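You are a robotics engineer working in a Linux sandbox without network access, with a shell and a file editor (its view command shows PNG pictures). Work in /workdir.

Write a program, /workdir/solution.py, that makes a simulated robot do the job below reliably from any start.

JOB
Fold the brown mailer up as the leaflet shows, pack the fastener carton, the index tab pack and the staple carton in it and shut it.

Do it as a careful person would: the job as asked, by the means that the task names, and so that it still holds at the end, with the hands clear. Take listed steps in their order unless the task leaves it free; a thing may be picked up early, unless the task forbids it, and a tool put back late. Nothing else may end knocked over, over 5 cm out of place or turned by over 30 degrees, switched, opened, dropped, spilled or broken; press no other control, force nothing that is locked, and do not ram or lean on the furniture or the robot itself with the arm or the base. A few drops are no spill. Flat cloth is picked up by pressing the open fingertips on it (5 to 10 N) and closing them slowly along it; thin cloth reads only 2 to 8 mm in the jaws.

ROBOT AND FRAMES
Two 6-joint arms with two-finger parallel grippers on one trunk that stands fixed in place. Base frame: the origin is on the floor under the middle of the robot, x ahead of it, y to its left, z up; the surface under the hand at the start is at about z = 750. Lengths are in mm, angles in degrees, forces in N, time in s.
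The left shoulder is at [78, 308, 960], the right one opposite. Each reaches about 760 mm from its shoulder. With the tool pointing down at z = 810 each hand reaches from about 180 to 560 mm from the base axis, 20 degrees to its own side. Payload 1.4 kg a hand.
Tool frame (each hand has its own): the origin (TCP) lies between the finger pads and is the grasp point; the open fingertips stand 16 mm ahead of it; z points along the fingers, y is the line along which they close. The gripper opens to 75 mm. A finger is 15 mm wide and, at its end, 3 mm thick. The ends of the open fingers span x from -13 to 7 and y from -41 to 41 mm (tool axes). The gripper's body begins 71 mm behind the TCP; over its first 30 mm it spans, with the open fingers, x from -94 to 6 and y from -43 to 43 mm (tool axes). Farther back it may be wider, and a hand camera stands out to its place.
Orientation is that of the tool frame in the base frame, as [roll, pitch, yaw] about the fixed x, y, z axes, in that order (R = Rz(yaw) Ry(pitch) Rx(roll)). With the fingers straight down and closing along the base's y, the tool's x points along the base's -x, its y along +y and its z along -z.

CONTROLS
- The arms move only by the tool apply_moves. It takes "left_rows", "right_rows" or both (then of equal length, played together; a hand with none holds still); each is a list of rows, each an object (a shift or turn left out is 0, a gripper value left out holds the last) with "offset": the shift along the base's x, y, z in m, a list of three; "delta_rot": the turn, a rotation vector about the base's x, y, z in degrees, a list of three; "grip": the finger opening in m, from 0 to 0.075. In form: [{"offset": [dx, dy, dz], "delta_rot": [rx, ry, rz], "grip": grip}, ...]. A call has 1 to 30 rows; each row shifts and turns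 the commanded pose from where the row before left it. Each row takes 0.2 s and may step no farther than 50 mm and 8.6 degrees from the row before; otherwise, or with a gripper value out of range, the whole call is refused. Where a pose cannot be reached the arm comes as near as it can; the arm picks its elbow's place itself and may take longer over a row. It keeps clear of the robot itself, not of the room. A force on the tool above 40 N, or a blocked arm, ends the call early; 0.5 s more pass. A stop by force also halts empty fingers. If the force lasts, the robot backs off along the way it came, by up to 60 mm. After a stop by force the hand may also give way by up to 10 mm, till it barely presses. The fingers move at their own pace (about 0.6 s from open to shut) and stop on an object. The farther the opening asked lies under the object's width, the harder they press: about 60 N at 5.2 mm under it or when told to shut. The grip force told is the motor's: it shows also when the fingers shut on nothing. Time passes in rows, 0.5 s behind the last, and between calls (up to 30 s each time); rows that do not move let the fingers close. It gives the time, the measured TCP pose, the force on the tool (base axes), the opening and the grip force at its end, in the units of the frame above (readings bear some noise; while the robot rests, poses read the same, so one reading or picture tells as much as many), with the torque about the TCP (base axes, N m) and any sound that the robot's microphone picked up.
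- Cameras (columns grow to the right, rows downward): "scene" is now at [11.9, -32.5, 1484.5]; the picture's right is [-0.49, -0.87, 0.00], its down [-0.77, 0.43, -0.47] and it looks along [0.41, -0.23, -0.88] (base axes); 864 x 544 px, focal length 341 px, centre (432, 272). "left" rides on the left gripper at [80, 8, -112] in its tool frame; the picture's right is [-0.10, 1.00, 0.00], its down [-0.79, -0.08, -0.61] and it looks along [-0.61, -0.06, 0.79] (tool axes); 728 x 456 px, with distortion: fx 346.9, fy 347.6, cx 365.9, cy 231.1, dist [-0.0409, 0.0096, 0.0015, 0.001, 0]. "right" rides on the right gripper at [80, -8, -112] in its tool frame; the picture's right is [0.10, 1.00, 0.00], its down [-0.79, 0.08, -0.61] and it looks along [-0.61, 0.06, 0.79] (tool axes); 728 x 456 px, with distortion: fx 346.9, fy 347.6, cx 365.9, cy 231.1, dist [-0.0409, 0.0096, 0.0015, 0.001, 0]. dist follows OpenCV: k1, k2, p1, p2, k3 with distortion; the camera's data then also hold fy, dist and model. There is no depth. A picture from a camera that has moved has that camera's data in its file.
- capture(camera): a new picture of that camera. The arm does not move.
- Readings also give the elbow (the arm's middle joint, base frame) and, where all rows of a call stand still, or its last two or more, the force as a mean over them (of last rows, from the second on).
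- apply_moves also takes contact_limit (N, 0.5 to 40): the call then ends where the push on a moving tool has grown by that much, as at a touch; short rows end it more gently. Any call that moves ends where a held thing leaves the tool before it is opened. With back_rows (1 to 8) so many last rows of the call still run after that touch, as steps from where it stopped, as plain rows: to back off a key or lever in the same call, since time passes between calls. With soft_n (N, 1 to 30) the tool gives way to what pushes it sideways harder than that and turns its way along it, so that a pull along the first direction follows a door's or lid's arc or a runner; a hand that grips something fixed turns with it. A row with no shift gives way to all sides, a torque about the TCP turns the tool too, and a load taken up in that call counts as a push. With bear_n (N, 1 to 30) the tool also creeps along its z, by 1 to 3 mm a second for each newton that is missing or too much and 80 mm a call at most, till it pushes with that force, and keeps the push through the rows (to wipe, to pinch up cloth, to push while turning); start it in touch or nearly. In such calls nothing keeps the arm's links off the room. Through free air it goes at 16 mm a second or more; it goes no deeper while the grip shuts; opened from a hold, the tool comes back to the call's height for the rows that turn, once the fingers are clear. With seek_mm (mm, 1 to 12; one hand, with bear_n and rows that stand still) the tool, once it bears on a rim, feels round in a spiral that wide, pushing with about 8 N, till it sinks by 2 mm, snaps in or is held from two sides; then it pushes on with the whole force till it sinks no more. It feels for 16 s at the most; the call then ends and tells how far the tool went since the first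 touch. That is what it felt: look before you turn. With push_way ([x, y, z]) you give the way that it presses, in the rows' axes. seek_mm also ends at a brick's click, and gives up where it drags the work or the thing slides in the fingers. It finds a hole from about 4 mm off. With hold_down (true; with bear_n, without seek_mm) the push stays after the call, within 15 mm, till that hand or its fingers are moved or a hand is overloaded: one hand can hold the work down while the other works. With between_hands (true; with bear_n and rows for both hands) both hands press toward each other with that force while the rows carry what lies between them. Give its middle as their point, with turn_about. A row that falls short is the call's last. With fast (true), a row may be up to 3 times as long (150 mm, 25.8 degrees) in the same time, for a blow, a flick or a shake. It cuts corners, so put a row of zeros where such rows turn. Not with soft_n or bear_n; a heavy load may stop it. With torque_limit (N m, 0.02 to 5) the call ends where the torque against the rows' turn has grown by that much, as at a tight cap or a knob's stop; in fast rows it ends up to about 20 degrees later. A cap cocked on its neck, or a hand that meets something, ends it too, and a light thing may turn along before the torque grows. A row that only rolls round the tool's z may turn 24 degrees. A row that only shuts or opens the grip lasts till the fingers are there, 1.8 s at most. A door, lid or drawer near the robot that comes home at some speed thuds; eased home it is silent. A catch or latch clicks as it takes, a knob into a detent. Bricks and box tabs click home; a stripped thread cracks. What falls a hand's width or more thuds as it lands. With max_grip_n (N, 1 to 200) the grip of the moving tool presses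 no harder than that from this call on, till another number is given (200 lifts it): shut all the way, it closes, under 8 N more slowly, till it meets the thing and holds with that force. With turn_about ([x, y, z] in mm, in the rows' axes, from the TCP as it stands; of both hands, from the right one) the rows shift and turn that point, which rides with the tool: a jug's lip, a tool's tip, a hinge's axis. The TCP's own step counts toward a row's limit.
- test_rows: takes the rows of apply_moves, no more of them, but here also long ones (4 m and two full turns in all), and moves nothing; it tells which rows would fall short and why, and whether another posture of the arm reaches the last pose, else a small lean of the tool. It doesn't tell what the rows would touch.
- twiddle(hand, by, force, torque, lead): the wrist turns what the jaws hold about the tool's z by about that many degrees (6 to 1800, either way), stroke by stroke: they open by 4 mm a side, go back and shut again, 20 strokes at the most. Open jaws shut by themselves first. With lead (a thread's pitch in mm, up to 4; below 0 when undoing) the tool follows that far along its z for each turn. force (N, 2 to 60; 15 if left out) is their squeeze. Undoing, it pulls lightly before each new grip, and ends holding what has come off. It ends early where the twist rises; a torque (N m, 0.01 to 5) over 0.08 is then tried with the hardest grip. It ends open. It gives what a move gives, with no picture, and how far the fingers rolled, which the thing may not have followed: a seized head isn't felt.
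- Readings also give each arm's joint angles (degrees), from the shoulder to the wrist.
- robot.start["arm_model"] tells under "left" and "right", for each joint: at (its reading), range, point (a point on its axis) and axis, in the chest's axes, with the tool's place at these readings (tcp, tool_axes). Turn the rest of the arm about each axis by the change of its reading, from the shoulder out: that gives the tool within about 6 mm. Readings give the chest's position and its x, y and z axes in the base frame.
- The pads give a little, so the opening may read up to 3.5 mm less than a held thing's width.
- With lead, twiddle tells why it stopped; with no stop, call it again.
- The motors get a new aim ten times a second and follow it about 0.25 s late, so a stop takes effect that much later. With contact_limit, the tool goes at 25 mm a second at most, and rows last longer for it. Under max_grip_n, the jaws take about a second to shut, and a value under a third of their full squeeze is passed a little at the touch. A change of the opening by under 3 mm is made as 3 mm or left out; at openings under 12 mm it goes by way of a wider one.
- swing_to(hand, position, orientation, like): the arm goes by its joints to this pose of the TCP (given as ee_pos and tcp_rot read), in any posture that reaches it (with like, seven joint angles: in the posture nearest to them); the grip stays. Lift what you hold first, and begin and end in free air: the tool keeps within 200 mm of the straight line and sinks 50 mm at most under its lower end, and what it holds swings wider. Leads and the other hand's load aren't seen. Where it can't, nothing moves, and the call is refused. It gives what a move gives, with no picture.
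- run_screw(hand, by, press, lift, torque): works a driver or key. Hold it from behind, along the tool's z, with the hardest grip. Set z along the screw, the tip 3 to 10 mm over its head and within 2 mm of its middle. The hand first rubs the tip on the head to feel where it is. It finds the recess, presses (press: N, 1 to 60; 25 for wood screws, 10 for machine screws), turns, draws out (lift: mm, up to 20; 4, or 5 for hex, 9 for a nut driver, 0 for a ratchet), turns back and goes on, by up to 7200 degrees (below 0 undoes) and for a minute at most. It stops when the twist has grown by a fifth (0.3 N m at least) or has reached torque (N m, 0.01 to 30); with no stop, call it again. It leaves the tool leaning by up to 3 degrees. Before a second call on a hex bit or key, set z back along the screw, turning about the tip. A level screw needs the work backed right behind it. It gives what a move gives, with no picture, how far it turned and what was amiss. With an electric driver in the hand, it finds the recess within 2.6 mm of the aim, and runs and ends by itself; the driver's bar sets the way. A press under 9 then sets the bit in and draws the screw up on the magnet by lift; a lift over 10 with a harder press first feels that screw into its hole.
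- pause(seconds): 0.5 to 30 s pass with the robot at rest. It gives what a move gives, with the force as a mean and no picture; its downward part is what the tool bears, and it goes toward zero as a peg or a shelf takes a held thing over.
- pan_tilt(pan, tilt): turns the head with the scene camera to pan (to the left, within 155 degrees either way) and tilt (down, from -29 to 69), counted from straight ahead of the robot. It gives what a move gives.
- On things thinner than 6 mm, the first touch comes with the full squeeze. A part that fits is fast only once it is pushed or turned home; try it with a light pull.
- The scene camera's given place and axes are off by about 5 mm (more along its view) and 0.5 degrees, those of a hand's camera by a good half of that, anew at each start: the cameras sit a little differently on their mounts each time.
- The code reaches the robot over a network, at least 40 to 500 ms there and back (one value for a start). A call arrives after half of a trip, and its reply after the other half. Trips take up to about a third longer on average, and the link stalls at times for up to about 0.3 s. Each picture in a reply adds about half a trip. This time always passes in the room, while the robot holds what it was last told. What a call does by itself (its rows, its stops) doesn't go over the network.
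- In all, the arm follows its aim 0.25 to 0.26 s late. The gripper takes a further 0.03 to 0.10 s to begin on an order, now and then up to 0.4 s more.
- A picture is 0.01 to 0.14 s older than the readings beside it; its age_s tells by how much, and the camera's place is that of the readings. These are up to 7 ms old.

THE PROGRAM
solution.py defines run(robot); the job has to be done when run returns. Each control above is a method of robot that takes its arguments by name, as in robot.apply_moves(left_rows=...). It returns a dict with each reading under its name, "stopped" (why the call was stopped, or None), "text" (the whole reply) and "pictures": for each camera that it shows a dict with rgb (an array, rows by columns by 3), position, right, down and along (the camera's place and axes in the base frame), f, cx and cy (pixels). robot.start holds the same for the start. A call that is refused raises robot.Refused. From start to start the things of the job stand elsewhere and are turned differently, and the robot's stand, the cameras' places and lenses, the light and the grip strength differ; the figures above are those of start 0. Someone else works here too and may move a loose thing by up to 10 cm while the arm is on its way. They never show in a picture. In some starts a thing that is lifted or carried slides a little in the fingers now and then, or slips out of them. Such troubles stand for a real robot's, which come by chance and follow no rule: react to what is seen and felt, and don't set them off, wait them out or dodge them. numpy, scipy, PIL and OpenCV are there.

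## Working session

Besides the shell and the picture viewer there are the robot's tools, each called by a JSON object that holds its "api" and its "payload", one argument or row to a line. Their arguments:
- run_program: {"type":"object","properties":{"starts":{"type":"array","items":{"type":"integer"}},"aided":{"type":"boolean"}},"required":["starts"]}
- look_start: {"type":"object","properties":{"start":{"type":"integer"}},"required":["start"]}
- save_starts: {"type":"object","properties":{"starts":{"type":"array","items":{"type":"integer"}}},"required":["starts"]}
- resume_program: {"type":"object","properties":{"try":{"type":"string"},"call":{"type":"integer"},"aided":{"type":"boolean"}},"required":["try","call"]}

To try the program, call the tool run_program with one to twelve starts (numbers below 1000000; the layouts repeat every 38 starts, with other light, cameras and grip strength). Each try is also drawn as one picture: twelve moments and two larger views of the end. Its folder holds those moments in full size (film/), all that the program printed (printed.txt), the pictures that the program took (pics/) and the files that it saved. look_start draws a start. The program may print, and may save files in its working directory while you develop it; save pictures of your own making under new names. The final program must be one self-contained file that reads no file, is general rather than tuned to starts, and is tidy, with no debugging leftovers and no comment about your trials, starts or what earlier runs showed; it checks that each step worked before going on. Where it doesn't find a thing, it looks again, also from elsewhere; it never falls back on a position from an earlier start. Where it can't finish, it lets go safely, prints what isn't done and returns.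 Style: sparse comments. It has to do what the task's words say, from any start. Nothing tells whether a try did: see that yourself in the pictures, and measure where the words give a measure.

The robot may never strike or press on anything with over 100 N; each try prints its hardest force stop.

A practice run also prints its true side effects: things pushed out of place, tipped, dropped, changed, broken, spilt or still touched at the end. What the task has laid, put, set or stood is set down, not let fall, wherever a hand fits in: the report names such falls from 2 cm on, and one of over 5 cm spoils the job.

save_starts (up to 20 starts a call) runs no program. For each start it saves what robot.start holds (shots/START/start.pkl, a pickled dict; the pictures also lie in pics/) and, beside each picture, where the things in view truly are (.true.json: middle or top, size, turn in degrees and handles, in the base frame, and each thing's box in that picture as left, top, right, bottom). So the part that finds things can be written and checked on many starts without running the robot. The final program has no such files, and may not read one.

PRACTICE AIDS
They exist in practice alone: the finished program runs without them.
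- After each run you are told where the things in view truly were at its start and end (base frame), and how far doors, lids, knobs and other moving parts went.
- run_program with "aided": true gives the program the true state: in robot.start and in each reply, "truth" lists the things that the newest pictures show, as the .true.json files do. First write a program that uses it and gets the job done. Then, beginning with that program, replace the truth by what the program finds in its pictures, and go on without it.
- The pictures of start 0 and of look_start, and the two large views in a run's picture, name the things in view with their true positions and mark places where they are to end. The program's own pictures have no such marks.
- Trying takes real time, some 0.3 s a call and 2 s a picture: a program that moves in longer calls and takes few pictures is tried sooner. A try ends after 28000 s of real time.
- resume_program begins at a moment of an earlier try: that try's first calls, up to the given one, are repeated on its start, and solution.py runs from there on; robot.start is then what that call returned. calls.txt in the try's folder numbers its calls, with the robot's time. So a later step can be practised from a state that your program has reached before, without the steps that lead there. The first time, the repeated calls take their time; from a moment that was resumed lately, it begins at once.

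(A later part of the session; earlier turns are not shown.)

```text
truly, parts that move: brown mailer left lid wing turns from 90 (shut) to 0 (open) degrees: 0 at the start, 0 to 163.7 on the way, 97.4 at the end; brown mailer left back ear turns from 90 (shut) to 0 (open) degrees: 0 at the start, -0.3 to 161.2 on the way, 89.5 at the end; brown mailer left outer wall turns from 90 (shut) to 0 (open) degrees: -0 at the start, -1.7 to 90.4 on the way, 89.6 at the end; brown mailer left wall top turns from 90 (shut) to 0 (open) degrees: 0 at the start, 0 to 97.7 on the way, 84 at the end; brown mailer left inner wall turns from 90 (shut) to 0 (open) degrees: 0 at the start, 0 to 108.9 on the way, 95.3 at the end; brown mailer left front ear turns from 90 (shut) to 0 (open) degrees: -0 at the start, -55.2 to 158.4 on the way, 89.7 at the end; brown mailer back wall turns from 90 (shut) to 0 (open) degrees: -0 at the start, -0 to 92.4 on the way, 91.1 at the end; brown mailer front wall turns from 90 (shut) to 0 (open) degrees: 0 at the start, 0 to 154.1 on the way, 89.3 at the end
The mailer is folded, packed and shut.

start 244: the program ran to its end; ended at 1118 s after 519 calls; force stops 0; side effects: none; picture: runs/096_start244/film.png
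truly, at the start (base frame, mm): brown mailer middle [359.0, -103.0, 751.0], turned -86.0 degrees; fastener carton middle [340.0, 240.0, 766.0], turned -93.0 degrees; brown mailer inside top [363.0, -103.0, 753.0], turned -86.0 degrees; index tab pack middle [425.0, 240.0, 766.0], turned -90.0 degrees; staple carton middle [510.0, 240.0, 766.0], turned -87.0 degrees; brown mailer front wall middle [268.0, -109.0, 751.0], turned to 0.0 degrees (shut 90.0, open 0.0); goods board middle [425.0, 240.0, 754.0], turned -90.0 degrees; brown mailer left inner wall middle [345.0, 99.0, 751.0], turned to 0.0 degrees (shut 90.0, open 0.0); brown mailer left front ear middle [261.0, 6.0, 751.0], turned to -0.0 degrees (shut 90.0, open 0.0); brown mailer left outer wall middle [350.0, 24.0, 751.0], turned to -0.0 degrees (shut 90.0, open 0.0); brown mailer back wall middle [451.0, -97.0, 751.0], turned to -0.0 degrees (shut 90.0, open 0.0); brown mailer right front ear middle [277.0, -225.0, 751.0], turned to -0.0 degrees (shut 90.0, open 0.0); brown mailer left wall top middle [348.0, 62.0, 751.0], turned to 0.0 degrees (shut 90.0, open 0.0); brown mailer right outer wall middle [368.0, -231.0, 751.0], turned to -0.0 degrees (shut 90.0, open 0.0); brown mailer left back ear middle [442.0, 18.0, 751.0], turned to 0.0 degrees (shut 90.0, open 0.0); brown mailer right back ear middle [457.0, -212.0, 751.0], turned to 0.0 degrees (shut 90.0, open 0.0)
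truly, at the end (base frame, mm): brown mailer middle [394.0, -105.0, 751.0], turned -81.0 degrees; staple carton middle [397.0, -104.0, 794.0], turned -80.0 degrees; brown mailer right front ear middle [376.0, -199.0, 785.0], turned to 89.5 degrees (shut 90.0, open 0.0); brown mailer right wall top middle [408.0, -195.0, 821.0], turned to 86.8 degrees (shut 90.0, open 0.0); goods board middle [425.0, 240.0, 754.0], turned -90.0 degrees; brown mailer right outer wall middle [409.0, -198.0, 786.0], turned to 89.6 degrees (shut 90.0, open 0.0); brown mailer right inner wall middle [408.0, -191.0, 787.0], turned to 92.6 degrees (shut 90.0, open 0.0); brown mailer right lid wing middle [408.0, -183.0, 793.0], turned to 97.3 degrees (shut 90.0, open 0.0); cleaning drawer middle [364.0, -550.0, 637.0], slid to 0.0 (shut 0.0, open 270.0); brown mailer front wall middle [337.0, -114.0, 786.0], turned to 89.3 degrees (shut 90.0, open 0.0); stationery drawer middle [364.0, 250.0, 637.0], slid to 0.0 (shut 0.0, open 270.0); brown mailer lid middle [395.0, -105.0, 818.0], turned to 91.3 degrees (shut 90.0, open 0.0); dusting cloth middle [633.0, -618.0, 833.0], its own corners [[761.0, -601.0, 825.0], [750.0, -587.0, 830.0], [752.0, -584.0, 836.0], [752.0, -610.0, 841.0]], 27% lying open; brown mailer back wall middle [451.0, -97.0, 786.0], turned to 91.1 degrees (shut 90.0, open 0.0)
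truly, parts that move: brown mailer front wall turns from 90 (shut) to 0 (open) degrees: 0 at the start, 0 to 154.1 on the way, 89.3 at the end; brown mailer left inner wall turns from 90 (shut) to 0 (open) degrees: 0 at the start, 0 to 109.6 on the way, 96.1 at the end; brown mailer left front ear turns from 90 (shut) to 0 (open) degrees: -0 at the start, -55.1 to 159 on the way, 89.9 at the end; brown mailer left outer wall turns from 90 (shut) to 0 (open) degrees: -0 at the start, -1 to 90.5 on the way, 89.6 at the end; brown mailer back wall turns from 90 (shut) to 0 (open) degrees: -0 at the start, -0 to 92.4 on the way, 91.1 at the end; brown mailer right front ear turns from 90 (shut) to 0 (open) degrees: -0 at the start, -49.6 to 162.7 on the way, 89.5 at the end; brown mailer left wall top turns from 90 (shut) to 0 (open) degrees: 0 at the start, 0 to 98.1 on the way, 83.3 at the end; brown mailer right outer wall turns from 90 (shut) to 0 (open) degrees: -0 at the start, -0 to 90.4 on the way, 89.6 at the end
The mailer is folded, packed and shut.

start 245: the program ran to its end; ended at 1118 s after 529 calls; force stops 0; side effects: none; picture: runs/096_start245/film.png
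truly, at the start (base frame, mm): brown mailer middle [425.0, -97.0, 751.0], turned -70.0 degrees; fastener carton middle [340.0, 290.0, 766.0], turned -93.0 degrees; brown mailer inside top [428.0, -96.0, 753.0], turned -70.0 degrees; index tab pack middle [425.0, 290.0, 766.0], turned -90.0 degrees; staple carton middle [510.0, 290.0, 766.0], turned -87.0 degrees; brown mailer left front ear middle [300.0, -20.0, 751.0], turned to -0.0 degrees (shut 90.0, open 0.0); goods board middle [425.0, 290.0, 754.0], turned -90.0 degrees; brown mailer front wall middle [339.0, -129.0, 751.0], turned to 0.0 degrees (shut 90.0, open 0.0); brown mailer left outer wall middle [381.0, 23.0, 751.0], turned to -0.0 degrees (shut 90.0, open 0.0); brown mailer left wall top middle [368.0, 59.0, 751.0], turned to 0.0 degrees (shut 90.0, open 0.0); brown mailer left inner wall middle [355.0, 94.0, 751.0], turned to 0.0 degrees (shut 90.0, open 0.0); brown mailer left back ear middle [470.0, 43.0, 751.0], turned to 0.0 degrees (shut 90.0, open 0.0); brown mailer right front ear middle [379.0, -237.0, 751.0], turned to -0.0 degrees (shut 90.0, open 0.0); brown mailer back wall middle [511.0, -65.0, 751.0], turned to -0.0 degrees (shut 90.0, open 0.0); stationery drawer middle [364.0, 300.0, 637.0], slid to 0.0 (shut 0.0, open 270.0); brown mailer right outer wall middle [469.0, -217.0, 751.0], turned to -0.0 degrees (shut 90.0, open 0.0)
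truly, at the end (base frame, mm): brown mailer middle [405.0, -107.0, 751.0], turned -82.0 degrees; staple carton middle [408.0, -102.0, 794.0], turned -80.0 degrees; goods board middle [425.0, 290.0, 754.0], turned -90.0 degrees; brown mailer right front ear middle [386.0, -200.0, 785.0], turned to 89.5 degrees (shut 90.0, open 0.0); brown mailer right wall top middle [418.0, -196.0, 821.0], turned to 82.6 degrees (shut 90.0, open 0.0); cleaning drawer middle [363.0, -500.0, 637.0], slid to 0.0 (shut 0.0, open 270.0); brown mailer right outer wall middle [418.0, -199.0, 786.0], turned to 89.6 degrees (shut 90.0, open 0.0); brown mailer right inner wall middle [417.0, -192.0, 787.0], turned to 96.7 degrees (shut 90.0, open 0.0); brown mailer right lid wing middle [417.0, -184.0, 793.0], turned to 97.5 degrees (shut 90.0, open 0.0); stationery drawer middle [364.0, 300.0, 637.0], slid to 0.0 (shut 0.0, open 270.0); brown mailer front wall middle [347.0, -115.0, 786.0], turned to 89.3 degrees (shut 90.0, open 0.0); brown mailer lid middle [405.0, -107.0, 818.0], turned to 91.3 degrees (shut 90.0, open 0.0); dusting cloth middle [633.0, -568.0, 833.0], its own corners [[761.0, -552.0, 825.0], [750.0, -537.0, 830.0], [752.0, -534.0, 836.0], [751.0, -560.0, 841.0]], 27% lying open; brown mailer back wall middle [461.0, -99.0, 786.0], turned to 91.1 degrees (shut 90.0, open 0.0)
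truly, parts that move: brown mailer left front ear turns from 90 (shut) to 0 (open) degrees: -0 at the start, -54.5 to 160.4 on the way, 89.9 at the end; brown mailer front wall turns from 90 (shut) to 0 (open) degrees: 0 at the start, 0 to 153.9 on the way, 89.3 at the end; brown mailer left outer wall turns from 90 (shut) to 0 (open) degrees: -0 at the start, -1.1 to 90.5 on the way, 89.6 at the end; brown mailer left wall top turns from 90 (shut) to 0 (open) degrees: 0 at the start, 0 to 97.2 on the way, 85.2 at the end; brown mailer left inner wall turns from 90 (shut) to 0 (open) degrees: 0 at the start, 0 to 107.4 on the way, 94.2 at the end; brown mailer left back ear turns from 90 (shut) to 0 (open) degrees: 0 at the start, 0 to 164.4 on the way, 89.5 at the end; brown mailer right front ear turns from 90 (shut) to 0 (open) degrees: -0 at the start, -49.2 to 159.7 on the way, 89.5 at the end; brown mailer back wall turns from 90 (shut) to 0 (open) degrees: -0 at the start, -0 to 92.4 on the way, 91.1 at the end
The mailer is folded, packed and shut.
```

```bash
cd /workdir && cmp solution.py old/solution_096.py && cmp solution.py runs/096_start245/solution.py && echo same; cat runs/096_start*/printed.txt | sort | uniq -c; grep -n "open(\|pickle\|truth\|imwrite" solution.py
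```

```text
same
     11 The mailer is folded, packed and shut.
```

View /workdir/runs/096_start226/film.png

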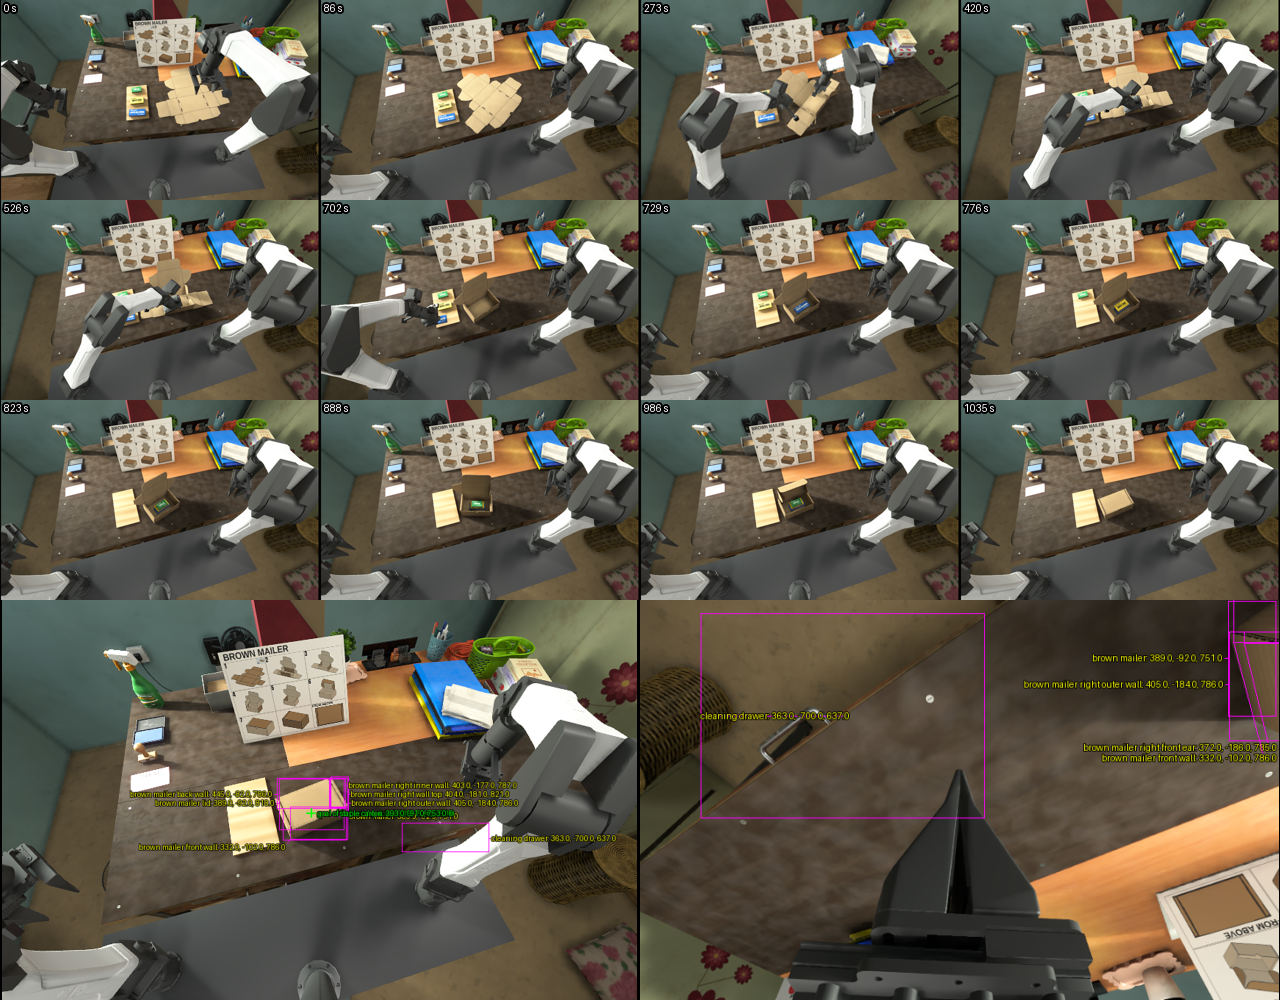

